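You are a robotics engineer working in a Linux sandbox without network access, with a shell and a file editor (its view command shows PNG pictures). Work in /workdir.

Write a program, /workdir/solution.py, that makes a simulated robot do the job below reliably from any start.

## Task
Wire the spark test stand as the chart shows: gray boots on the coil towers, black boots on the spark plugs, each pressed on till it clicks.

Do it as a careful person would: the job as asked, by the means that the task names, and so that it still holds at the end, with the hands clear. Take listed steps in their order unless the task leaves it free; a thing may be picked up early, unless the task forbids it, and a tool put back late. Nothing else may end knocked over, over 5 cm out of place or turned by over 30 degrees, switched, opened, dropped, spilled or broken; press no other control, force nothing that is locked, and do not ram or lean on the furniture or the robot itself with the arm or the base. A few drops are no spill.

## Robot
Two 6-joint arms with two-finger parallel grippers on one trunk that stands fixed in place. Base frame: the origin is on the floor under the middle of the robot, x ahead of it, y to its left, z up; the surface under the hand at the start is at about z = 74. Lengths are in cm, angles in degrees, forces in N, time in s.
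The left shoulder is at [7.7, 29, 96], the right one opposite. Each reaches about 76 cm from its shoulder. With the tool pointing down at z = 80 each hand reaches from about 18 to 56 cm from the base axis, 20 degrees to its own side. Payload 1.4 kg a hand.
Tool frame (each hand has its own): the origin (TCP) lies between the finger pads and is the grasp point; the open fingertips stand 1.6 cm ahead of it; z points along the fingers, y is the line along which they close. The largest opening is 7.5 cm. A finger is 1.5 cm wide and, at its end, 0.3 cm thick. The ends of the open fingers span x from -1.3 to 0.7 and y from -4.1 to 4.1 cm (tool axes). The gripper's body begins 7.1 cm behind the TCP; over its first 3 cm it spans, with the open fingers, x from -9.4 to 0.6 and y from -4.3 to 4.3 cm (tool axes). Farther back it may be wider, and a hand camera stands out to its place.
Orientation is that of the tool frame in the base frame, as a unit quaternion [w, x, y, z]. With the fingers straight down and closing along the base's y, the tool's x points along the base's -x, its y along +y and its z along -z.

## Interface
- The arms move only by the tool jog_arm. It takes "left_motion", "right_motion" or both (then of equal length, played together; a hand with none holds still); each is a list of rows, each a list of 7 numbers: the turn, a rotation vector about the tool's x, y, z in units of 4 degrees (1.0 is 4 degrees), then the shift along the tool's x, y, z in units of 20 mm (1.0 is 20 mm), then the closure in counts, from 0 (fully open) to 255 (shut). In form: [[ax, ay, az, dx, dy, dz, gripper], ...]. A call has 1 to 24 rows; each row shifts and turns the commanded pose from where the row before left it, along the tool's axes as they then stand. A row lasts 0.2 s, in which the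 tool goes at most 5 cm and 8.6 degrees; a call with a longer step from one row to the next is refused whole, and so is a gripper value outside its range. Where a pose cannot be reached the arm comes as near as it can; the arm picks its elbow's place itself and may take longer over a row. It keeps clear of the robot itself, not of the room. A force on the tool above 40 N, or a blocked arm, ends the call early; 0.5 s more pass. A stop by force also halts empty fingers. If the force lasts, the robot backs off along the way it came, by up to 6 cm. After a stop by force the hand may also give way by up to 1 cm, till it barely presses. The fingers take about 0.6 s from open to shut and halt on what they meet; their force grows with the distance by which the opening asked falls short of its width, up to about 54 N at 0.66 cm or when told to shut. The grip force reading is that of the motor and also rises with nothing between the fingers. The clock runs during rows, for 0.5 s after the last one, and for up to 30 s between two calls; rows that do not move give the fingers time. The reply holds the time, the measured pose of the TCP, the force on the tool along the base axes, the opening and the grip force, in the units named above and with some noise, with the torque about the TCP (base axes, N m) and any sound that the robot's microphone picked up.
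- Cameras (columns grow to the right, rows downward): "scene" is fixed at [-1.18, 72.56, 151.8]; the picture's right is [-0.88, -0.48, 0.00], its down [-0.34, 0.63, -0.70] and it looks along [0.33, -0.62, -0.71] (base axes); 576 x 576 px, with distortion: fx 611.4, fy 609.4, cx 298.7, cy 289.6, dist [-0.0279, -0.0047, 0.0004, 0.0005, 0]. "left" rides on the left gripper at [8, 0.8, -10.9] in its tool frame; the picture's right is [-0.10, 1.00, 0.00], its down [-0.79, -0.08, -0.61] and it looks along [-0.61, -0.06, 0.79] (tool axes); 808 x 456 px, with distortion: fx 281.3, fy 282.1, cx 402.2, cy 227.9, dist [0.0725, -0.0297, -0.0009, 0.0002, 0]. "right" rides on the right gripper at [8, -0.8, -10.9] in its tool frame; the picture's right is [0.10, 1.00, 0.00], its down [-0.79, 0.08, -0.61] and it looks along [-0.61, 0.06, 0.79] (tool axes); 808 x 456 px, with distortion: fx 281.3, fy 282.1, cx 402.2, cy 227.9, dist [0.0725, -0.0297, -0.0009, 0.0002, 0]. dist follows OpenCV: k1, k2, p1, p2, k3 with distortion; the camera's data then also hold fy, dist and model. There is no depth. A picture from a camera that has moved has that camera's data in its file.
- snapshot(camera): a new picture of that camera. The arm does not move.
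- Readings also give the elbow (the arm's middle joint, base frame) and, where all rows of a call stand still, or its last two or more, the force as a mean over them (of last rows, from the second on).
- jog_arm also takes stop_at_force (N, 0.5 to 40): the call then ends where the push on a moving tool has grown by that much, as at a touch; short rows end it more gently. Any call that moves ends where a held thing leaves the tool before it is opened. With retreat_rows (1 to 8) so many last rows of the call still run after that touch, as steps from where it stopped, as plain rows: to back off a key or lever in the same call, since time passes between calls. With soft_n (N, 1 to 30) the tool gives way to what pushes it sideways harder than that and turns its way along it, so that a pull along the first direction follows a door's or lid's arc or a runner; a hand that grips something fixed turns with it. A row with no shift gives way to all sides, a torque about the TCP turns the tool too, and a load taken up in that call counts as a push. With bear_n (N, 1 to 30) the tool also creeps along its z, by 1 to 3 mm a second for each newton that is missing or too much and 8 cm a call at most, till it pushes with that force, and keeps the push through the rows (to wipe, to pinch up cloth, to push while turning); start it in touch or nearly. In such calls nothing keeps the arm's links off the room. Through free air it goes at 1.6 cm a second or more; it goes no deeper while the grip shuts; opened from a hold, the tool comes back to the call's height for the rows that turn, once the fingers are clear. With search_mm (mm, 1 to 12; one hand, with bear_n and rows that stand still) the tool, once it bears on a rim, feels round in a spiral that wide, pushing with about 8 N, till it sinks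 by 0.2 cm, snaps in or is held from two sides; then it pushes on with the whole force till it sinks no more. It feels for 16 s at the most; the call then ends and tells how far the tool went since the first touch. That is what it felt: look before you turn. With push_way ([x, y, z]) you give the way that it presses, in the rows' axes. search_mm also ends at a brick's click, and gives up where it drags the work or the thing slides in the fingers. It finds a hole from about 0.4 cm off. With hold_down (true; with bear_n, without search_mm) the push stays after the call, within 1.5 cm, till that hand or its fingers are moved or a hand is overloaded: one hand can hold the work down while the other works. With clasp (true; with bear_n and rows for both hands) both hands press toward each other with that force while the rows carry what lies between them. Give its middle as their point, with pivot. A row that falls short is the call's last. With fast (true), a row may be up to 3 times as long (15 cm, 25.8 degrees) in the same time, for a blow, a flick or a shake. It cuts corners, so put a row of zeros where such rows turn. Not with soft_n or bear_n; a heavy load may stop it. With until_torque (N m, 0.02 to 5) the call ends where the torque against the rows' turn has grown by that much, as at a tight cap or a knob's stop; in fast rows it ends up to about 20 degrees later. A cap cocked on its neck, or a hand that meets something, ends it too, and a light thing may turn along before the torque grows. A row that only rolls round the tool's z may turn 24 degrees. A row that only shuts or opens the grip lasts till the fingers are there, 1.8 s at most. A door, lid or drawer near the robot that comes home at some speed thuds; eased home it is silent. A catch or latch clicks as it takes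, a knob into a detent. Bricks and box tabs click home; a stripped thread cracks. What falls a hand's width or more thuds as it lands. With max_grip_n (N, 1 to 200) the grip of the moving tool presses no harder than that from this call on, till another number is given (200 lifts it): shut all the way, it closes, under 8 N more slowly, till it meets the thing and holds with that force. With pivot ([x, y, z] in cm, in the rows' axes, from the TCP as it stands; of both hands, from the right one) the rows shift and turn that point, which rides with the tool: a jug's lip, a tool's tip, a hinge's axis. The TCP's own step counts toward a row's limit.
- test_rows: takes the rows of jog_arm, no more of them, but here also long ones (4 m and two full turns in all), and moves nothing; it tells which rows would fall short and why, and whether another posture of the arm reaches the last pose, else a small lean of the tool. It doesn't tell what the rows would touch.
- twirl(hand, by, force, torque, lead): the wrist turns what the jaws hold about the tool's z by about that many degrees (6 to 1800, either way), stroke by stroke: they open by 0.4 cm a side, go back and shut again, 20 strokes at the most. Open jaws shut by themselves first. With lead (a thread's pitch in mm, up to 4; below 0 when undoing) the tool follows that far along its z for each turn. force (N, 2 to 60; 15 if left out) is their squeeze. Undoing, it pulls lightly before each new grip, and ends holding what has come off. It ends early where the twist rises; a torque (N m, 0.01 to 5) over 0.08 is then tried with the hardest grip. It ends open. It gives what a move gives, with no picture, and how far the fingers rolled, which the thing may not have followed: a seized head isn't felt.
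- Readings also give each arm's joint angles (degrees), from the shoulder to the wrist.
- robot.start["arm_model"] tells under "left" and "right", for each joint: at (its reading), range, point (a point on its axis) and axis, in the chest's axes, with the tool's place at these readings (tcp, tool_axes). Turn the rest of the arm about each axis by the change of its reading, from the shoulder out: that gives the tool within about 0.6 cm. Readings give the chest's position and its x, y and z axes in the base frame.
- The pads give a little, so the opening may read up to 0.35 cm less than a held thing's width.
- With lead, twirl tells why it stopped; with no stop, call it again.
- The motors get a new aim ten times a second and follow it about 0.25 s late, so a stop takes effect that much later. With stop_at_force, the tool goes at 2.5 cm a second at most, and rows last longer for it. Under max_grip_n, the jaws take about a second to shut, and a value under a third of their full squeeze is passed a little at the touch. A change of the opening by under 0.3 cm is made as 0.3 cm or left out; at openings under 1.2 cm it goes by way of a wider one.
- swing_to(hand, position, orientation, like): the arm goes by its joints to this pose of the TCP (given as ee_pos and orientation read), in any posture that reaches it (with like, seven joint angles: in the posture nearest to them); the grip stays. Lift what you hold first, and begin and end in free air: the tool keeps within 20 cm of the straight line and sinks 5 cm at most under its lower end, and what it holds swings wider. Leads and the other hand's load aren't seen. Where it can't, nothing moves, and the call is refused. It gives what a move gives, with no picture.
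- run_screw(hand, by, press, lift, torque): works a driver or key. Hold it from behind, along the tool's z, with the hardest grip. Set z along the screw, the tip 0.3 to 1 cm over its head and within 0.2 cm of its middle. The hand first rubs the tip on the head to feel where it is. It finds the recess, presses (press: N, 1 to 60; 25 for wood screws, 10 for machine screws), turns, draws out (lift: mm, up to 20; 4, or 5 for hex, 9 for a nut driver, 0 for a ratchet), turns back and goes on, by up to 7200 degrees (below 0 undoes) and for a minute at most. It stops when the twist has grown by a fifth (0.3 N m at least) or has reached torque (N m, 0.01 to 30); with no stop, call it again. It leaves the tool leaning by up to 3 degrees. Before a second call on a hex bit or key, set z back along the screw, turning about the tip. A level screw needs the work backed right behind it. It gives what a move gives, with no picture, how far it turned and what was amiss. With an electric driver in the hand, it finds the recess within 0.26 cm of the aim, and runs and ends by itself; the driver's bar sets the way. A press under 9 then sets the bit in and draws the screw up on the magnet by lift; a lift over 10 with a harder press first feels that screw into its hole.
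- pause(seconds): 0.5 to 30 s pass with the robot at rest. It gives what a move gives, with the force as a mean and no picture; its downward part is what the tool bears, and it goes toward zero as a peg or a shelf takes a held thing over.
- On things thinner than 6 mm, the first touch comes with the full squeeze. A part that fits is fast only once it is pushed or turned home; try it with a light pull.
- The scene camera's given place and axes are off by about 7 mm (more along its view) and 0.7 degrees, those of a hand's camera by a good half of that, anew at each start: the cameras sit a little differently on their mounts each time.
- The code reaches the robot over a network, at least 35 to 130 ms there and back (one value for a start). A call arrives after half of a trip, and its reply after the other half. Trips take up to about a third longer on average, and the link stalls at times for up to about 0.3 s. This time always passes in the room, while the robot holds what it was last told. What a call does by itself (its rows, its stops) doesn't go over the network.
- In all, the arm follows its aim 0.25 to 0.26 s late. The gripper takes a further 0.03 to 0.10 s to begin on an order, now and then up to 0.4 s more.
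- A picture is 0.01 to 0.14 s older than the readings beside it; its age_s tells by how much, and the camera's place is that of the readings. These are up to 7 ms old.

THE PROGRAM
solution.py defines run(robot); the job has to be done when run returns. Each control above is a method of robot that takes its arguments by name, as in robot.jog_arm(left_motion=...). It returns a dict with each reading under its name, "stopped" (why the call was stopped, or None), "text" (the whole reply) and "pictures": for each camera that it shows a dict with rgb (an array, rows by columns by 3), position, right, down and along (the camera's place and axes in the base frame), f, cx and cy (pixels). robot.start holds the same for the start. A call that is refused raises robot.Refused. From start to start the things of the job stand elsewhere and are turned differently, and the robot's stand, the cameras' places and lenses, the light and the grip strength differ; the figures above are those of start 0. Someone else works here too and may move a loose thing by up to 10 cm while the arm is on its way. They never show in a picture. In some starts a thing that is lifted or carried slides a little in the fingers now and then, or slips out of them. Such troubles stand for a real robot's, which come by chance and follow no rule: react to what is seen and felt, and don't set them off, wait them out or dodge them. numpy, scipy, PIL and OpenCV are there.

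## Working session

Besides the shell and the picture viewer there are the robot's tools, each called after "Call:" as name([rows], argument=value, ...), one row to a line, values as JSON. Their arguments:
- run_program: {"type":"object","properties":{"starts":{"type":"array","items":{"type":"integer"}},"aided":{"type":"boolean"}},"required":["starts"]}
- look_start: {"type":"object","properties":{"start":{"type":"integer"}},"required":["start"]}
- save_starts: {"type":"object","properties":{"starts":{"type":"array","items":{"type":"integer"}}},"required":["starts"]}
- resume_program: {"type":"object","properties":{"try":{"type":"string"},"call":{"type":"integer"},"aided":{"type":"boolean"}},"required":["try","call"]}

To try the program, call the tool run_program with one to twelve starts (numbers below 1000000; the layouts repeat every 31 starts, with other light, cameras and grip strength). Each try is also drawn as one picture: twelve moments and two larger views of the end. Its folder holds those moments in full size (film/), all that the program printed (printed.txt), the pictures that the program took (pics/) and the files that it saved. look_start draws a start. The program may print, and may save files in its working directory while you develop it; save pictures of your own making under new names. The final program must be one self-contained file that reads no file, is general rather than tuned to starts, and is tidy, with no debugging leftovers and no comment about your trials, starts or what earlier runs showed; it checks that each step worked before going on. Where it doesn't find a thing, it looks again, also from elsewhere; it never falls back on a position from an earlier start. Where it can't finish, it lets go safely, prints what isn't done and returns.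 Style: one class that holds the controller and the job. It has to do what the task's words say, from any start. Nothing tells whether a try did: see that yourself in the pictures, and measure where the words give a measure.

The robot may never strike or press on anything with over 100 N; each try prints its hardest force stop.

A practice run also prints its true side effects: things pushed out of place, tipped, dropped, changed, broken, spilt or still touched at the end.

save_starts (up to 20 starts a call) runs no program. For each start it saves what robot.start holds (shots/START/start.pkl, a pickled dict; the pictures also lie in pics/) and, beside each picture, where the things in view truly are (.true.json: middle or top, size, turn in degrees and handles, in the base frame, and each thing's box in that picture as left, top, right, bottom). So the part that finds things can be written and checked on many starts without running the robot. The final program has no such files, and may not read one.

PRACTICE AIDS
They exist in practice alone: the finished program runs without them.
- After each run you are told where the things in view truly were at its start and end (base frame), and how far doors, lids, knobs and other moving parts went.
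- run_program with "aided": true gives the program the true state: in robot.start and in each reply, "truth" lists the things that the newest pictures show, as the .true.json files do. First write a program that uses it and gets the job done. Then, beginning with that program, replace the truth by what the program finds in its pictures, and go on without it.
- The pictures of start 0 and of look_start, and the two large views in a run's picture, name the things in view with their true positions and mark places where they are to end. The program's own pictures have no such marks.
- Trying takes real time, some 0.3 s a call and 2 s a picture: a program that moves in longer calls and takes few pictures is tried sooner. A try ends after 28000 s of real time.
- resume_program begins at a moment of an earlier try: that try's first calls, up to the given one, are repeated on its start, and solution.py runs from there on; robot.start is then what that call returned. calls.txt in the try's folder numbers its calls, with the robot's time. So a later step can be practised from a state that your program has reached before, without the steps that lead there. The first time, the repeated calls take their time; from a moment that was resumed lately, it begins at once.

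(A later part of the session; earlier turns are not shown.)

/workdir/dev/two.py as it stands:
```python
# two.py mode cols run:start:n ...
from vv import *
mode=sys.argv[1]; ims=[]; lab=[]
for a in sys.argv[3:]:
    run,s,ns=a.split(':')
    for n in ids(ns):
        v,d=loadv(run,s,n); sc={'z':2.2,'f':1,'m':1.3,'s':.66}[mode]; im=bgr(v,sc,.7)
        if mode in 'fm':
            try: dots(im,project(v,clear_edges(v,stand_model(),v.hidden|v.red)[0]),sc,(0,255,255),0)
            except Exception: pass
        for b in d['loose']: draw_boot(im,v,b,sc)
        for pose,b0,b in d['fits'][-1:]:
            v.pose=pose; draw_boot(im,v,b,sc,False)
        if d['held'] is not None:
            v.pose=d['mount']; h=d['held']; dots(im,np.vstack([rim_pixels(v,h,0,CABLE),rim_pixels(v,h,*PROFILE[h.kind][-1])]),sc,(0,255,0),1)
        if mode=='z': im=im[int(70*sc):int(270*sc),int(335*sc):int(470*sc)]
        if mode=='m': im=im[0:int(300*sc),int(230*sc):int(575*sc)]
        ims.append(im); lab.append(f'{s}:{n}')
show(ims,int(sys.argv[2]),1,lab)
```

```bash
cd /workdir; for s in 558; do grep -n "== op\|#\|!! call.*stopped\|out of reach" runs/038_start$s/log.txt | cut -c1-170 | sed -n 22,200p; done
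```

```text
552:== op 10 E->E c454 t644 real 1382
567:    # LEAD look 97 g[ -8.08 -24.97   0.95] yaw52 up1 m1.02 wing -1 crossed False ends 2 others 3
613:== op 11 E->4 c501 t727 real 1568
619:    # BLACK look 105 b[-3.05 -8.77  0.78] yaw-11 up-0 m1.01
665:== op 12 F->F c548 t789 real 1723
681:    # LEAD look 117 g[ -1.76 -29.35   0.93] yaw101 up7 m1.03 wing 1 crossed False ends 2 others 2
682:    # PINCHPLAN cost 0.64 [ -4.23 -43.09   1.66] y-73 l0 p-0
695:    # LAY (-1, -1.3)
716:    # LEAD look 125 g[  9.9  -21.86   1.1 ] yaw71 up3 m1.04 wing -1 crossed False ends 2 others 2
736:      !! call 598 None ["right hand out of reach, approached as far as the arm can: row 2 (row 2: the arm would meet the robot's body; short by 0.6 cm and 1.0 degrees
738:      !! call 599 None ["right hand out of reach, approached as far as the arm can: row 1 (row 1: the arm would meet the robot's body; short by 1.0 cm and 2.0 degrees
742:      !! call 601 None ["right hand out of reach, approached as far as the arm can: row 1 (row 1: the arm would meet the robot's body; short by 1.0 cm and 4.0 degrees
746:      !! call 603 None ["right hand out of reach, approached as far as the arm can: row 1 (row 1: the arm would meet the robot's body; short by 1.0 cm and 4.0 degrees
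750:      !! call 605 None ["right hand out of reach, approached as far as the arm can: row 1 (row 1: the arm would meet the robot's body; short by 1.2 cm and 4.0 degrees
752:      !! call 606 None ["right hand out of reach, approached as far as the arm can: row 1 (row 1: the arm would meet the robot's body; short by 0.9 cm and 4.0 degrees
756:      !! call 608 None ["right hand out of reach, approached as far as the arm can: row 1 (row 1: the arm would meet the robot's body; short by 1.0 cm and 4.0 degrees
760:      !! call 610 None ["right hand out of reach, approached as far as the arm can: row 1 (row 1: the arm would meet the robot's body; short by 1.0 cm and 4.0 degrees
764:      !! call 612 None ["right hand out of reach, approached as far as the arm can: row 1 (row 1: the arm would meet the robot's body; short by 1.4 cm and 4.0 degrees
766:      !! call 613 None ["right hand out of reach, approached as far as the arm can: row 1 (row 1: the arm would meet the robot's body; short by 1.1 cm and 4.0 degrees
770:      !! call 615 None ["right hand out of reach, approached as far as the arm can: row 1 (row 1: the arm would meet the robot's body; short by 1.0 cm and 4.0 degrees
774:      !! call 617 None ["right hand out of reach, approached as far as the arm can: row 1 (row 1: the arm would meet the robot's body; short by 1.1 cm and 6.0 degrees
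778:      !! call 619 None ["right hand out of reach, approached as far as the arm can: row 1 (row 1: the arm would meet the robot's body; short by 0.7 cm and 5.0 degrees
780:      !! call 620 None ["right hand out of reach, approached as far as the arm can: row 1 (row 1: the arm would meet the robot's body; short by 0.5 cm and 5.0 degrees
784:      !! call 622 None ["right hand out of reach, approached as far as the arm can: row 1 (row 1: the arm would meet the robot's body; short by 0.6 cm and 5.0 degrees
788:      !! call 624 None ["right hand out of reach, approached as far as the arm can: row 1 (row 1: the arm would meet the robot's body; short by 0.6 cm and 5.0 degrees
792:      !! call 626 None ["right hand out of reach, approached as far as the arm can: row 1 (row 1: the arm would meet the robot's body; short by 0.9 cm and 5.0 degrees
794:      !! call 627 None ["right hand out of reach, approached as far as the arm can: row 1 (row 1: the arm would meet the robot's body; short by 0.8 cm and 5.0 degrees
798:      !! call 629 None ["right hand out of reach, approached as far as the arm can: row 1 (row 1: the arm would meet the robot's body; short by 0.8 cm and 5.0 degrees
802:      !! call 631 None ["right hand out of reach, approached as far as the arm can: row 1 (row 1: the arm would meet the robot's body; short by 0.8 cm and 6.0 degrees
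806:    # NOTE c632 look 144 the boot wouldn't go on
807:      !! call 635 stopped in row 10 (right hand): the force on the tool passed its limit at 44 N (the readings are from after the stop); the commanded pose is now the
811:== op 13 F->F c638 t941 real 2105
828:    # LEAD look 149 g[  9.05 -20.63   1.63] yaw65 up4 m0.96 wing -1 crossed False ends 2 others 2
848:      !! call 663 None ["right hand out of reach, approached as far as the arm can: row 2 (row 2: the arm would meet the robot's body; short by 0.8 cm and 2.0 degrees
850:      !! call 664 None ["right hand out of reach, approached as far as the arm can: row 1 (row 1: the arm would meet the robot's body; short by 1.2 cm and 1.0 degrees
854:      !! call 666 None ["right hand out of reach, approached as far as the arm can: row 1 (row 1: the arm would meet the robot's body; short by 1.1 cm and 1.0 degrees
858:      !! call 668 None ["right hand out of reach, approached as far as the arm can: row 1 (row 1: the arm would meet the robot's body; short by 1.2 cm and 2.0 degrees
862:      !! call 670 None ["right hand out of reach, approached as far as the arm can: row 1 (row 1: the arm would meet the robot's body; short by 0.9 cm and 1.0 degrees
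864:      !! call 671 None ["right hand out of reach, approached as far as the arm can: row 1 (row 1: the arm would meet the robot's body; short by 1.1 cm and 2.0 degrees
868:      !! call 673 None ["right hand out of reach, approached as far as the arm can: row 1 (row 1: the arm would meet the robot's body; short by 1.1 cm and 2.0 degrees
872:      !! call 675 None ["right hand out of reach, approached as far as the arm can: row 1 (row 1: the arm would meet the robot's body; short by 1.2 cm and 1.0 degrees
876:      !! call 677 None ["right hand out of reach, approached as far as the arm can: row 1 (row 1: the arm would meet the robot's body; short by 1.0 cm and 1.0 degrees
878:      !! call 678 None ["right hand out of reach, approached as far as the arm can: row 1 (row 1: the arm would meet the robot's body; short by 1.4 cm and 2.0 degrees
882:      !! call 680 None ["right hand out of reach, approached as far as the arm can: row 1 (row 1: the arm would meet the robot's body; short by 1.4 cm and 1.0 degrees
886:      !! call 682 None ["right hand out of reach, approached as far as the arm can: row 1 (row 1: the arm would meet the robot's body; short by 1.5 cm and 1.0 degrees
890:      !! call 684 None ["right hand out of reach, approached as far as the arm can: row 1 (row 1: the arm would meet the robot's body; short by 0.8 cm and 1.0 degrees
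892:      !! call 685 None ["right hand out of reach, approached as far as the arm can: row 1 (row 1: the arm would meet the robot's body; short by 1.1 cm and 2.0 degrees
896:      !! call 687 None ["right hand out of reach, approached as far as the arm can: row 1 (row 1: the arm would meet the robot's body; short by 1.0 cm and 1.0 degrees
900:      !! call 689 None ["right hand out of reach, approached as far as the arm can: row 1 (row 1: the arm would meet the robot's body; short by 1.0 cm and 1.0 degrees
904:      !! call 691 None ["right hand out of reach, approached as far as the arm can: row 1 (row 1: the arm would meet the robot's body; short by 1.1 cm and 1.0 degrees
906:      !! call 692 None ["right hand out of reach, approached as far as the arm can: row 1 (row 1: the arm would meet the robot's body; short by 0.8 cm and 1.0 degrees
910:      !! call 694 None ["right hand out of reach, approached as far as the arm can: row 1 (row 1: the arm would meet the robot's body; short by 0.9 cm and 1.0 degrees
914:      !! call 696 None ["right hand out of reach, approached as far as the arm can: row 1 (row 1: the arm would meet the robot's body; short by 0.8 cm and 1.0 degrees
918:    # NOTE c697 look 168 the boot wouldn't go on
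919:      !! call 700 stopped in row 10 (right hand): the force on the tool passed its limit at 42 N (the readings are from after the stop); the commanded pose is now the
923:== op 14 F->F c703 t1036 real 2328
940:    # LEAD look 173 g[  8.53 -20.14   1.62] yaw64 up3 m1.01 wing -1 crossed False ends 2 others 2
960:      !! call 728 None ["right hand out of reach, approached as far as the arm can: row 2 (row 2: the arm would meet the robot's body; short by 0.9 cm and 1.0 degrees
962:      !! call 729 None ["right hand out of reach, approached as far as the arm can: row 1 (row 1: the arm would meet the robot's body; short by 0.9 cm and 2.0 degrees
966:      !! call 731 None ["right hand out of reach, approached as far as the arm can: row 1 (row 1: the arm would meet the robot's body; short by 1.1 cm and 3.0 degrees
970:      !! call 733 None ["right hand out of reach, approached as far as the arm can: row 1 (row 1: the arm would meet the robot's body; short by 1.1 cm and 4.0 degrees
974:      !! call 735 None ["right hand out of reach, approached as far as the arm can: row 1 (row 1: the arm would meet the robot's body; short by 1.2 cm and 4.0 degrees
976:      !! call 736 None ["right hand out of reach, approached as far as the arm can: row 1 (row 1: the arm would meet the robot's body; short by 1.0 cm and 4.0 degrees
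980:      !! call 738 None ["right hand out of reach, approached as far as the arm can: row 1 (row 1: the arm would meet the robot's body; short by 1.0 cm and 4.0 degrees
984:      !! call 740 None ["right hand out of reach, approached as far as the arm can: row 1 (row 1: the arm would meet the robot's body; short by 1.0 cm and 4.0 degrees
988:      !! call 742 None ["right hand out of reach, approached as far as the arm can: row 1 (row 1: the arm would meet the robot's body; short by 1.4 cm and 4.0 degrees
990:      !! call 743 None ["right hand out of reach, approached as far as the arm can: row 1 (row 1: the arm would meet the robot's body; short by 1.2 cm and 4.0 degrees
994:      !! call 745 None ["right hand out of reach, approached as far as the arm can: row 1 (row 1: the arm would meet the robot's body; short by 1.2 cm and 3.0 degrees
998:      !! call 747 None ["right hand out of reach, approached as far as the arm can: row 1 (row 1: the arm would meet the robot's body; short by 1.2 cm and 3.0 degrees
1002:      !! call 749 None ["right hand out of reach, approached as far as the arm can: row 1 (row 1: the arm would meet the robot's body; short by 1.3 cm and 3.0 degree
1004:      !! call 750 None ["right hand out of reach, approached as far as the arm can: row 1 (row 1: the arm would meet the robot's body; short by 1.0 cm and 3.0 degree
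1008:      !! call 752 None ["right hand out of reach, approached as far as the arm can: row 1 (row 1: the arm would meet the robot's body; short by 1.0 cm and 3.0 degree
1012:      !! call 754 None ["right hand out of reach, approached as far as the arm can: row 1 (row 1: the arm would meet the robot's body; short by 1.0 cm and 3.0 degree
1016:      !! call 756 None ["right hand out of reach, approached as far as the arm can: row 1 (row 1: the arm would meet the robot's body; short by 1.0 cm and 2.0 degree
1018:      !! call 757 None ["right hand out of reach, approached as far as the arm can: row 1 (row 1: the arm would meet the robot's body; short by 1.3 cm and 3.0 degree
1022:      !! call 759 None ["right hand out of reach, approached as far as the arm can: row 1 (row 1: the arm would meet the robot's body; short by 1.2 cm and 3.0 degree
1026:      !! call 761 None ["right hand out of reach, approached as far as the arm can: row 1 (row 1: the arm would meet the robot's body; short by 1.3 cm and 3.0 degree
1030:    # NOTE c762 look 192 the boot wouldn't go on
1031:      !! call 763 None ["right hand out of reach, approached as far as the arm can: row 1 (row 1: the arm would meet the robot's body; short by 1.4 cm and 3.0 degree
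1033:      !! call 765 None ["right hand out of reach, approached as far as the arm can: row 1 (row 1: the arm would meet the robot's body; short by 1.4 cm and 2.0 degree
1036:== op 15 F->F c766 t1117 real 2495
1052:    # LEAD look 197 g[ 20.05 -22.09   0.89] yaw92 up2 m1.04 wing -1 crossed False ends 2 others 2
1097:== op 16 F->5 c814 t1192 real 2605
1113:    # BLACK look 209 b[ -3.62 -13.84   3.41] yaw-26 up2 m0.41
1123:    # DRAW b[ -3.62 -13.84   3.41] yaw-26 up2 m0.41 (-4, -3, 0) right 0.0 [ -7.91 -11.74   3.28] y-26 l0 p-1
1124:    # PINCH look 210
1129:    # NOTE c833 look 210 the fingers missed the cable
1132:== op 17 F->5 c836 t1272 real 2734
1138:    # BLACK look 212 b[ -3.02 -15.12   0.93] yaw-30 up-1 m1.04
1148:    # DRAW b[ -3.02 -15.12   0.93] yaw-30 up-1 m1.04 (-1, 4, 0) right 0.0 [ -7.16 -12.72   1.67] y-30 l0 p-1
1149:    # PINCH look 213
1162:    # BLACK look 215 b[ -4.01 -11.74   0.83] yaw-31 up-1 m1.04
1201:== op 18 G->G c891 t1355 real 2903
1215:    # LEAD look 226 g[ 10.77 -37.77   0.8 ] yaw37 up4 m0.96 wing -1 crossed False ends 2 others 0
1260:== op 19 G->6 c938 t1425 real 3056
1266:    # BLACK look 234 b[ -3.06 -17.18   0.72] yaw-14 up-0 m1.01
1304:== op 20 H->H c975 t1474 real 3154
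1325:    # NOTE c994 look 249 no loose lead was found
1328:== op 21 H->H c997 t1525 real 3226
1349:    # NOTE c1016 look 258 no loose lead was found
1350:      !! call 1018 stopped in row 1 (right hand): the force on the tool passed its limit at 40 N (the readings are from after the stop); the commanded pose is now th
1352:      !! call 1019 stopped in row 2 (right hand): the force on the tool passed its limit at 40 N (the readings are from after the stop); the commanded pose is now th
1354:== op 22 H->H c1019 t1574 real 3294
1376:    # NOTE c1039 look 267 no loose lead was found
1379:== op 23 H->H c1041 t1623 real 3360
1400:    # NOTE c1060 look 276 no loose lead was found
1401:      !! call 1062 stopped in row 3 (right hand): the force on the tool passed its limit at 40 N (the readings are from after the stop); the commanded pose is now th
1403:      !! call 1063 stopped in row 2 (right hand): the force on the tool passed its limit at 40 N (the readings are from after the stop); the commanded pose is now th
1405:== op 24 H->H c1063 t1674 real 3426
1428:    # LEAD look 285 g[-1.28 -4.79  1.18] yaw-71 up2 m0.75 wing 1 crossed False ends 1 others 1
1429:    # PINCHPLAN cost 0.74 [-10.51   7.91   1.77] y-40 l0 p12
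1431:    # PINCH look 286
1434:    # NOTE c1087 look 286 the cable isn't where it was seen
1437:== op 25 H->H c1092 t1738 real 3517
1438:      !! call 1093 stopped in row 18 (right hand): the force on the tool passed its limit at 40 N (the readings are from after the stop); the commanded pose is now t
1439:    # NOTE c1093 look 286 the arm was stopped on its way
1442:== op 26 G->8 c1096 t1746 real 3532
1490:== op 27 F->7 c1137 t1790 real 3610
1537:== op 28 D->6 c1175 t1831 real 3699
1584:== op 29 H->5 c1215 t1874 real 3785
1585:    # NOTE c1215 look 301 the gray boot isn't on its tower
1588:== op 30 H->5 c1218 t1878 real 3789
1589:    # NOTE c1218 look 301 the gray boot isn't on its tower
```

```bash
cd /workdir; sed -n 716,745p runs/038_start558/log.txt | cut -c1-200; sed -n 803,812p runs/038_start558/log.txt | cut -c1-200; sed -n 1028,1062p runs/038_start558/log.txt | cut -c1-200; sed -n 1201,1222p runs/038_start558/log.txt | cut -c1-250;  sed -n 1304,1356p runs/038_start558/log.txt | cut -c1-200; cd dev;  python two.py f 2 038:558:129,130,194,196,223,224,243,246 >/dev/null 2>&1
```

```text
    # LEAD look 125 g[  9.9  -21.86   1.1 ] yaw71 up3 m1.04 wing -1 crossed False ends 2 others 2
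    plan g[  9.9  -21.86   1.1 ] yaw71 up3 m1.04 -> right cost 0.21 grip [1.93 0.   0.66] y-0 l0 p38 cpu 0.2
    plan g[  9.9  -21.86   1.1 ] yaw71 up3 m1.04 -> right cost 0.21 grip [1.93 0.   0.66] y-0 l0 p38 cpu 0.3
    travel c585 t878 r [  9.75 -22.26   6.75] y71 l-0 p41 err [0.09 0.01 0.12] q [ 15.  26. 117.   5.  56. -46.]
    look 126 c586 r share 0.74 at [  9.95 -22.08   6.92] y70 l-0 p40 corr [0.11 0.18 0.05] [ 0.03 -0.25  0.06] gap 3.17 cpu 1.8
    plan g[  9.97 -21.85   0.91] yaw69 up-1 m1.04 -> right cost 0.55 grip [1.93 0.   0.66] y-0 l0 p38 cpu 0.2
    reach c587 [  9.92 -21.99   3.77] y69 l0 p37 [0.01 0.01 0.12] F [-0.1, -0.5, 1.8]
    look 127 c588 r share 0.79 at [ 10.09 -22.12   3.89] y69 l0 p38 corr [ 0.16 -0.15 -0.01] [-0.05  0.04 -0.2 ] gap 3.17 cpu 2.2
    reach c590 [  9.88 -22.2    1.72] y69 l0 p37 [-0.11  0.03  0.21] [ 0.03 -0.06 -0.08] F [-1.1, 0.1, 1.2]
    look 128 c591 r share 0.85 at [  9.9  -22.1    1.65] y69 l-0 p37 corr [-0.02  0.16  0.01] [-0.03 -0.02  0.02] gap 3.17 cpu 2.0
    boot g[  9.92 -22.14   1.05] yaw68 up-1 m1.04 
    squeeze gap 1.22 54.1
    follow c593 [  9.94 -22.05   5.68] y69 l-0 p37 F [6.7, 1.5, -3.4] gap 1.22
    follow c594 [ -6.1  -25.98  24.58] y57 l1 p38 F [1.9, -0.3, 2.3] gap 1.22
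    travel c594 t891 r [ -5.99 -25.98  24.59] y57 l0 p38 err [-0.11  0.   -0.02] q [ 20. -27. 127.  42.  67. -28.]
    follow c595 [-5.92 -9.92  9.83] y35 l0 p38 F [0.0, 0.9, 1.2] gap 1.22
    follow c596 [-1.64 -5.72  5.75] y0 l-23 p40 F [-9.0, 2.9, 20.1] gap 1.22
    travel c596 t899 r [-3.38 -5.78  4.31] y-0 l-22 p38 err [1.74 0.06 1.44] q [ 64.  46.  87.  40. 133.  57.]
    look 129 c597 r share 0.79 at [-1.76 -5.53  5.92] y1 l-23 p40 corr [-0.12  0.19  0.17] [ 0.21 -0.14  0.35] gap 1.22 cpu 2.7
    held moved 0.15 grip [ 2.09 -0.    0.57] y-0 l0 p35 mouth [ 0.39 -5.67  5.54] 
      !! call 598 None ["right hand out of reach, approached as far as the arm can: row 2 (row 2: the arm would meet the robot's body; short by 0.6 cm and 1.0 degrees)"]
    reach c598 [-3.41 -5.79  4.29] y-0 l-22 p35 [1.61 0.34 1.59] F [-2.8, 5.9, 15.4]
      !! call 599 None ["right hand out of reach, approached as far as the arm can: row 1 (row 1: the arm would meet the robot's body; short by 1.0 cm and 2.0 degrees)"]
    reach c599 [-2.71 -5.79  4.29] y-0 l-22 p35 [0.9  0.3  1.57] F [-2.7, 1.0, 13.7]
    look 130 c600 r share 0.83 at [-1.61 -5.68  5.83] y-1 l-23 p41 corr [ 0.2  -0.19 -0.03] [-0.2  -0.28 -0.21] gap 1.22 cpu 2.4
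    held moved 0.16 grip [ 2.02 -0.03  0.52] y0 l-0 p33 mouth [ 0.62 -5.78  5.61] 
      !! call 601 None ["right hand out of reach, approached as far as the arm can: row 1 (row 1: the arm would meet the robot's body; short by 1.0 cm and 4.0 degrees)"]
    reach c601 [-2.78 -5.83  4.26] y0 l-22 p33 [1.19 0.12 1.58] F [-2.6, 0.8, 14.5]
    look 131 c602 r share 0.83 at [-1.58 -5.74  5.82] y-1 l-23 p41 corr [ 0.01 -0.03 -0.01] [-0.01 -0.02  0.03] gap 1.22 cpu 2.2
    held moved 0.01 grip [ 2.02 -0.02  0.53] y-0 l0 p33 mouth [ 0.65 -5.85  5.61] 
    reach c631 [-2.99 -5.94  3.77] y-0 l-14 p26 [ 1.38 -1.19  1.53] F [0.0, -3.4, 6.6]
    look 144 c632 r share 0.83 at [-1.62 -7.09  5.31] y-2 l-25 p39 corr [-0.02  0.05  0.01] [ 0.01  0.04 -0.01] gap 1.9 cpu 2.3
    held moved 0.07 grip [ 1.79 -0.05  0.41] y-0 l0 p25 mouth [ 0.82 -7.02  5.48] 
    # NOTE c632 look 144 the boot wouldn't go on
      !! call 635 stopped in row 10 (right hand): the force on the tool passed its limit at 44 N (the readings are from after the stop); the commanded pose is now the measured one ['stopped in row 10 
    follow c635 [  8.99 -21.3    2.25] y68 l5 p41 F [3.6, -2.3, 3.3] gap 1.9
    reach c637 [  8.52 -22.93   4.17] y68 l6 p41 [-0.05 -0.09 -0.14] F [2.8, 1.7, -1.1]
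    reach c638 [  8.48 -23.02   7.03] y68 l5 p40 [-0.13 -0.12 -0.22] F [0.7, -0.4, -2.1]
== op 13 F->F c638 t941 real 2105
      !! swing 640
    look 192 c762 r share 0.83 at [-1.41 -5.43  5.78] y-1 l-23 p41 corr [0.   0.01 0.  ] [ 0.01  0.01 -0.01] gap 1.25 cpu 1.9
    held moved 0.01 grip [ 1.81 -0.01  0.55] y-0 l0 p34 mouth [ 1.03 -5.57  5.55] 
    # NOTE c762 look 192 the boot wouldn't go on
      !! call 763 None ["right hand out of reach, approached as far as the arm can: row 1 (row 1: the arm would meet the robot's body; short by 1.4 cm and 3.0 degrees)"]
    follow c763 [-1.41 -5.43  5.78] y-1 l-23 p42 F [-2.6, 1.8, 14.5] gap 1.25
      !! call 765 None ["right hand out of reach, approached as far as the arm can: row 1 (row 1: the arm would meet the robot's body; short by 1.4 cm and 2.0 degrees)"]
    reach c765 [-3.9  -5.03  6.38] y-0 l-22 p38 [ 1.52 -0.76 -1.84] F [-0.4, -0.8, 2.3]
    reach c766 [-2.38 -5.79  7.54] y-0 l-22 p37 [-0.1  -0.12 -0.26] F [0.6, 0.6, -1.3]
== op 15 F->F c766 t1117 real 2495
      !! swing 768
    travel c768 t1123 r [ -4.84 -25.75  15.66] y90 l0 p-0 err [-0.02  0.01 -0.03] q [ 36.   6. 117.  52.  88. -51.]
    look 193 c769 r share 0.70 at [ -4.95 -25.69  15.48] y90 l1 p0 corr [-0.09  0.06 -0.14] [ 0.15  0.18 -0.01] gap 3.25 cpu 1.4
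    travel c770 t1128 r [ 15.16 -25.75  15.66] y90 l0 p-0 err [0.02 0.08 0.09] q [ 22.  45.  59.  69.  88. -66.]
    look 194 c771 r share 0.89 at [ 14.79 -25.59  15.74] y90 l-1 p0 corr [-0.4   0.09 -0.01] [ 0.13 -0.09  0.32] gap 3.25 cpu 1.4
    travel c772 t1130 r [ 13.16 -39.75  15.66] y90 l0 p-0 err [-0.05  0.04 -0.1 ] q [  4.  32.  81.  62.  88. -83.]
    look 195 c773 r share -1.00 at [ 13.11 -39.72  15.55] y90 l1 p0 corr [0. 0. 0.] [0. 0. 0.] gap 3.25 cpu 1.2
    travel c774 t1135 r [ -4.84 -39.75  15.66] y90 l0 p-0 err [ 0.04 -0.01 -0.06] q [  8.  -6. 129.  51.  88. -80.]
    look 196 c775 r share -1.00 at [ -4.79 -39.76  15.59] y90 l0 p0 corr [0. 0. 0.] [0. 0. 0.] gap 3.25 cpu 1.4
    loose b[ 24.62 -21.51   0.29] yaw90 up-2 m1.04; b[ 14.54 -41.91   0.43] yaw31 up-1 m1.04; g[ 20.05 -22.09   0.89] yaw92 up2 m1.04; g[ 11.08 -37.77   0.65] yaw33 up1 m1.00; b[ -4.59 -16.32   0.9 ] 
    travel c776 t1138 r [ -2.3  -52.14  15.66] y80 l0 p-0 err [ 0.06 -0.05  0.05] q [-20.   4. 119.  51.  89. -97.]
    look 197 c777 r share -1.00 at [ -2.24 -52.19  15.71] y80 l-0 p-0 corr [0. 0. 0.] [0. 0. 0.] gap 3.25 cpu 1.1
    loose b[ 24.62 -21.51   0.29] yaw90 up-2 m1.04; b[ 14.32 -41.88   0.32] yaw32 up-2 m1.04; g[ 20.05 -22.09   0.89] yaw92 up2 m1.04; g[ 10.9  -37.78   0.54] yaw32 up0 m1.00; b[ -4.59 -16.32   0.9 ] 
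    plan g[ 20.05 -22.09   0.89] yaw92 up2 m1.04 -> right cost 0.09 grip [1.84 0.   0.85] y-0 l0 p22 cpu 0.4
    plan g[ 10.9  -37.78   0.54] yaw32 up0 m1.00 -> right cost 0.09 grip [1.84 0.   0.85] y-0 l0 p22 cpu 0.4
    # LEAD look 197 g[ 20.05 -22.09   0.89] yaw92 up2 m1.04 wing -1 crossed False ends 2 others 2
    plan g[ 20.05 -22.09   0.89] yaw92 up2 m1.04 -> right cost 0.09 grip [1.84 0.   0.85] y-0 l0 p22 cpu 0.3
    plan g[ 20.05 -22.09   0.89] yaw92 up2 m1.04 -> right cost 0.09 grip [1.84 0.   0.85] y-0 l0 p22 cpu 0.5
    travel c778 t1148 r [ 20.07 -22.59   6.73] y92 l0 p24 err [ 0.05 -0.   -0.06] q [ 15.  57.  58.  53.  65. -73.]
    look 198 c779 r share 0.96 at [ 19.65 -22.57   6.76] y92 l-0 p24 corr [-0.47  0.03  0.09] [ 0.12 -0.15  0.04] gap 3.25 cpu 1.6
    plan g[ 20.16 -22.2    0.92] yaw90 up-0 m1.04 -> right cost 0.09 grip [1.84 0.   0.85] y-0 l0 p22 cpu 0.2
    reach c780 [ 20.15 -22.43   3.98] y90 l0 p22 [0.08 0.03 0.08] F [-6.3, -2.2, 0.3]
    look 199 c781 r share 0.83 at [ 20.26 -22.55   4.1 ] y90 l-0 p22 corr [ 0.03 -0.15  0.04] [-0.01 -0.11 -0.02] gap 3.25 cpu 1.5
    reach c784 [ 20.15 -22.47   1.88] y90 l0 p21 [0.09 0.1  0.08] [-0.08 -0.04 -0.23] [-0.   -0.09  0.  ] F [-1.1, -0.6, -1.2]
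    look 200 c785 r share 0.79 at [ 20.18 -22.51   1.91] y90 l-0 p21 corr [0.03 0.05 0.02] [ 0.02 -0.05 -0.08] gap 3.25 cpu 1.6
    boot g[ 20.15 -22.29   1.07] yaw90 up-1 m1.04 
== op 18 G->G c891 t1355 real 2903
    travel c892 t1360 r [ -4.84 -25.75  15.66] y90 l0 p-0 err [-0.05 -0.02 -0.05] q [ 37.   6. 117.  51.  89. -50.]
    look 222 c893 r share 0.68 at [ -4.99 -25.68  15.43] y89 l0 p-0 corr [-0.1   0.09 -0.18] [0.15 0.04 0.02] gap 2.9 cpu 2.2
    travel c894 t1364 r [ 15.16 -25.75  15.66] y90 l0 p-0 err [0.07 0.01 0.01] q [ 22.  45.  58.  70.  89. -66.]
    look 223 c895 r share 0.88 at [ 14.88 -25.63  15.65] y90 l-0 p0 corr [-0.35  0.11 -0.02] [ 0.13 -0.18  0.26] gap 2.9 cpu 1.8
    travel c896 t1367 r [ 13.16 -39.75  15.66] y90 l0 p-0 err [-0.08 -0.13 -0.06] q [  4.  32.  81.  61.  89. -84.]
    look 224 c897 r share -1.00 at [ 13.08 -39.88  15.6 ] y90 l0 p-0 corr [0. 0. 0.] [0. 0. 0.] gap 2.9 cpu 1.9
    travel c898 t1370 r [ -4.84 -39.75  15.66] y90 l0 p-0 err [-0.21  0.   -0.08] q [  8.  -7. 129.  51.  89. -80.]
    look 225 c899 r share -1.00 at [ -5.05 -39.75  15.57] y90 l0 p-0 corr [0. 0. 0.] [0. 0. 0.] gap 2.9 cpu 3.0
    loose b[ 14.44 -42.     0.43] yaw31 up-1 m1.04; g[ 10.88 -37.89   0.81] yaw37 up2 m0.95; b[ -4.06 -15.67   1.95] yaw-41 up-18 m0.90
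    travel c900 t1374 r [ -2.42 -52.19  15.66] y80 l0 p-0 err [-0.09 -0.08  0.09] q [-20.   3. 119.  51.  89. -97.]
    look 226 c901 r share -1.00 at [ -2.52 -52.27  15.74] y80 l-0 p-0 corr [0. 0. 0.] [0. 0. 0.] gap 2.9 cpu 2.3
    loose b[ 14.3  -41.99   0.33] yaw31 up-2 m1.04; g[ 10.77 -37.77   0.8 ] yaw37 up4 m0.96; b[ -4.06 -15.67   1.95] yaw-41 up-18 m0.90
    plan g[ 10.77 -37.77   0.8 ] yaw37 up4 m0.96 -> right cost 0.10 grip [1.84 0.   0.85] y-0 l0 p22 cpu 0.1
    # LEAD look 226 g[ 10.77 -37.77   0.8 ] yaw37 up4 m0.96 wing -1 crossed False ends 2 others 0
    plan g[ 10.77 -37.77   0.8 ] yaw37 up4 m0.96 -> right cost 0.10 grip [1.84 0.   0.85] y-0 l0 p22 cpu 0.1
    plan g[ 10.77 -37.77   0.8 ] yaw37 up4 m0.96 -> right cost 0.10 grip [1.84 0.   0.85] y-0 l0 p22 cpu 0.1
    travel c903 t1382 r [ 10.23 -38.17   6.62] y37 l0 p26 err [ 0.03 -0.02  0.16] q [ -2.  23. 117.  13.  73. -34.]
    look 227 c904 r share 0.85 at [ 10.39 -38.18   6.94] y36 l-1 p26 corr [0.12 0.01 0.16] [-0.23 -0.49 -0.23] gap 3.2 cpu 2.0
    plan g[ 10.98 -37.9    0.91] yaw33 up1 m0.98 -> right cost 0.09 grip [1.84 0.   0.85] y-0 l0 p22 cpu 0.2
    reach c906 [ 10.72 -38.07   3.96] y33 l0 p23 [-0.05 -0.04  0.17] [-0.1  -0.04 -0.09] F [-2.3, -0.2, 0.4]
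    look 228 c907 r share 0.76 at [ 10.67 -38.14   3.92] y33 l-0 p23 corr [ 0.04 -0.03  0.05] [-0.03 -0.01 -0.04] gap 3.2 cpu 2.1
== op 20 H->H c975 t1474 real 3154
    travel c976 t1479 r [ -4.84 -25.75  15.66] y90 l0 p-0 err [-0.16  0.04 -0.02] q [ 37.   6. 117.  52.  89. -51.]
    look 241 c977 r share 0.72 at [ -5.04 -25.62  15.52] y90 l0 p-0 corr [-0.05  0.1  -0.12] [ 0.15  0.13 -0.07] gap 2.94 cpu 1.5
    travel c978 t1484 r [ 15.16 -25.75  15.66] y90 l0 p-0 err [-0.09 -0.04 -0.06] q [ 22.  45.  59.  69.  89. -66.]
    look 242 c979 r share 0.90 at [ 14.72 -25.65  15.55] y90 l-0 p0 corr [-0.35  0.14 -0.05] [ 0.11 -0.13  0.36] gap 2.94 cpu 1.9
    travel c980 t1486 r [ 13.16 -39.75  15.66] y90 l0 p-0 err [-0.18  0.05 -0.07] q [  4.  32.  81.  61.  89. -83.]
    look 243 c981 r share -1.00 at [ 12.98 -39.71  15.58] y90 l0 p-0 corr [0. 0. 0.] [0. 0. 0.] gap 2.94 cpu 1.9
    travel c982 t1489 r [ -4.84 -39.75  15.66] y90 l0 p-0 err [-0.06  0.03 -0.06] q [  8.  -6. 129.  51.  89. -80.]
    look 244 c983 r share -1.00 at [ -4.9  -39.72  15.6 ] y90 l0 p-0 corr [0. 0. 0.] [0. 0. 0.] gap 2.94 cpu 1.4
    loose b[ -3.93 -13.     0.99] yaw-46 up-4 m0.76
    travel c985 t1497 r [-8.75 -5.16 15.66] y-0 l0 p-0 err [ 0.   -0.02 -0.03] q [55. 31. 82. 60. 89. 57.]
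    look 245 c986 r share 0.89 at [-8.76 -5.26 15.5 ] y-0 l0 p0 corr [-0.01 -0.08 -0.12] [-0.15  0.01 -0.15] gap 2.94 cpu 1.6
    travel c987 t1509 r [-11.1  -22.23  15.66] y60 l0 p-0 err [-0.1   0.07 -0.07] q [ 47.   3. 119.  51.  89. -11.]
    look 246 c988 r share 0.92 at [-11.38 -22.18  15.66] y60 l-0 p-0 corr [-0.18 -0.01  0.07] [-0.03  0.15 -0.02] gap 2.94 cpu 1.6
    travel c989 t1514 r [ -9.04 -48.42  15.66] y70 l0 p-0 err [-0.1   0.08  0.01] q [-15. -12. 133.  52.  89. -83.]
    look 247 c990 r share -1.00 at [ -9.14 -48.34  15.67] y70 l0 p-0 corr [0. 0. 0.] [0. 0. 0.] gap 2.94 cpu 1.5
    travel c991 t1517 r [  8.96 -50.42  15.66] y70 l0 p-0 err [-0.03  0.06  0.04] q [-11.  27.  89.  58.  89. -79.]
    look 248 c992 r share -1.00 at [  8.93 -50.36  15.7 ] y70 l-0 p-0 corr [0. 0. 0.] [0. 0. 0.] gap 2.94 cpu 1.4
    travel c993 t1519 r [ 21.18 -33.05  14.91] y70 l-15 p-0 err [ 0.09  0.1  -0.03] q [ 13.  45.  62.  54.  97. -56.]
    look 249 c994 r share 0.75 at [ 21.   -32.61  14.89] y70 l-15 p0 corr [-0.27  0.33  0.01] [ 0.15 -0.1   0.36] gap 2.94 cpu 1.7
    loose b[ -3.58 -12.95   0.72] yaw-45 up-4 m0.79; b[-1.56 20.61  0.96] yaw1 up0 m0.65; b[-0.96 -5.08  0.86] yaw-71 up-0 m0.63; g[ 8.5  -4.    0.99] yaw87 up0 m-0.27
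    # NOTE c994 look 249 no loose lead was found
    reach c996 [ 20.33 -32.39  17.1 ] y70 l-15 p0 [ 0.    0.03 -0.2 ] F [0.4, -0.6, -1.5]
    reach c997 [ 20.33 -32.36  19.9 ] y70 l-15 p0 [ 0.05  0.03 -0.04] F [-5.2, -2.3, -2.0]
== op 21 H->H c997 t1525 real 3226
    travel c998 t1528 r [ -4.84 -25.75  15.66] y90 l0 p-0 err [-0.08 -0.02 -0.03] q [ 37.   6. 117.  52.  89. -51.]
    look 250 c999 r share 0.72 at [ -4.92 -25.77  15.5 ] y90 l0 p-0 corr [-0.01  0.   -0.13] [ 0.1   0.07 -0.17] gap 3.25 cpu 1.5
    travel c1000 t1533 r [ 15.16 -25.75  15.66] y90 l0 p-0 err [ 0.03 -0.04  0.08] q [ 22.  46.  58.  70.  89. -66.]
    look 251 c1001 r share 0.90 at [ 14.86 -25.65  15.73] y90 l-0 p0 corr [-0.33  0.14 -0.01] [ 0.14 -0.19  0.34] gap 3.25 cpu 2.1
    travel c1002 t1535 r [ 13.16 -39.75  15.66] y90 l0 p-0 err [-0.15  0.01 -0.11] q [  4.  32.  81.  61.  89. -83.]
    look 252 c1003 r share -1.00 at [ 13.01 -39.75  15.55] y90 l0 p-0 corr [0. 0. 0.] [0. 0. 0.] gap 3.25 cpu 1.3
    travel c1004 t1538 r [ -4.84 -39.75  15.66] y90 l0 p-0 err [-0.05 -0.04 -0.  ] q [  8.  -6. 129.  51.  89. -80.]
    look 253 c1005 r share -1.00 at [ -4.88 -39.79  15.65] y90 l0 p-0 corr [0. 0. 0.] [0. 0. 0.] gap 3.25 cpu 1.3
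    loose b[ -3.93 -12.97   0.93] yaw-46 up-4 m0.75
    travel c1007 t1547 r [-8.75 -5.16 15.66] y-0 l0 p-0 err [ 0.09  0.07 -0.01] q [55. 32. 81. 61. 89. 57.]
    look 254 c1008 r share 0.87 at [-8.66 -5.2  15.55] y0 l-0 p-0 corr [ 0.   -0.11 -0.1 ] [-0.14  0.04 -0.12] gap 3.25 cpu 1.7
    travel c1009 t1558 r [-11.1  -22.23  15.66] y60 l0 p-0 err [-0.02  0.03  0.04] q [ 47.   4. 119.  52.  89. -11.]
    look 255 c1010 r share 0.96 at [-11.3  -22.18  15.73] y60 l0 p-0 corr [-0.17  0.02  0.04] [0.01 0.11 0.12] gap 3.25 cpu 1.8
    travel c1011 t1563 r [ -9.04 -48.42  15.66] y70 l0 p-0 err [0.05 0.01 0.01] q [-15. -11. 133.  52.  89. -83.]
    look 256 c1012 r share -1.00 at [ -9.   -48.42  15.67] y70 l-0 p-0 corr [0. 0. 0.] [0. 0. 0.] gap 3.25 cpu 1.4
    travel c1013 t1566 r [  8.96 -50.42  15.66] y70 l0 p-0 err [-0.04 -0.02 -0.03] q [-12.  27.  89.  58.  89. -79.]
    look 257 c1014 r share -1.00 at [  8.92 -50.44  15.63] y70 l-1 p-0 corr [0. 0. 0.] [0. 0. 0.] gap 3.25 cpu 1.5
    travel c1015 t1569 r [ 23.14 -39.41  14.46] y70 l0 p20 err [ 0.03 -0.1  -0.02] q [ -3.  59.  35.  73.  70. -70.]
    look 258 c1016 r share 0.00 at [ 23.17 -39.51  14.43] y70 l-0 p20 corr [0. 0. 0.] [0. 0. 0.] gap 3.25 cpu 1.4
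    loose b[ -3.63 -12.93   0.76] yaw-47 up-2 m0.66; b[-1.53 20.7   1.04] yaw2 up2 m0.65; g[-1.77 -4.85  0.94] yaw-73 up-1 m0.06; g[ 8.39 -4.02  0.83] yaw95 up-4 m-0.20; g[ 9.04 10.09  0.8 ] yaw-62 up
    # NOTE c1016 look 258 no loose lead was found
      !! call 1018 stopped in row 1 (right hand): the force on the tool passed its limit at 40 N (the readings are from after the stop); the commanded pose is now the measured one ['stopped in row 1 (
    reach c1018 [ 22.89 -40.3   16.79] y70 l-0 p20 [ 4.35 -0.21  0.94] [ 4.43 -0.17  0.03] F [7.6, -0.7, 1.9]
      !! call 1019 stopped in row 2 (right hand): the force on the tool passed its limit at 40 N (the readings are from after the stop); the commanded pose is now the measured one ['stopped in row 2 (
    reach c1019 [ 27.31 -40.48  19.82] y70 l-10 p23 [-1.14  0.06 -4.55] F [5.8, -0.8, 0.0]
== op 22 H->H c1019 t1574 real 3294
      !! swing 1021
    travel c1021 t1579 r [ -4.84 -25.75  15.66] y90 l0 p-0 err [-0.01 -0.06  0.  ] q [ 37.   5. 117.  51.  88. -51.]
```

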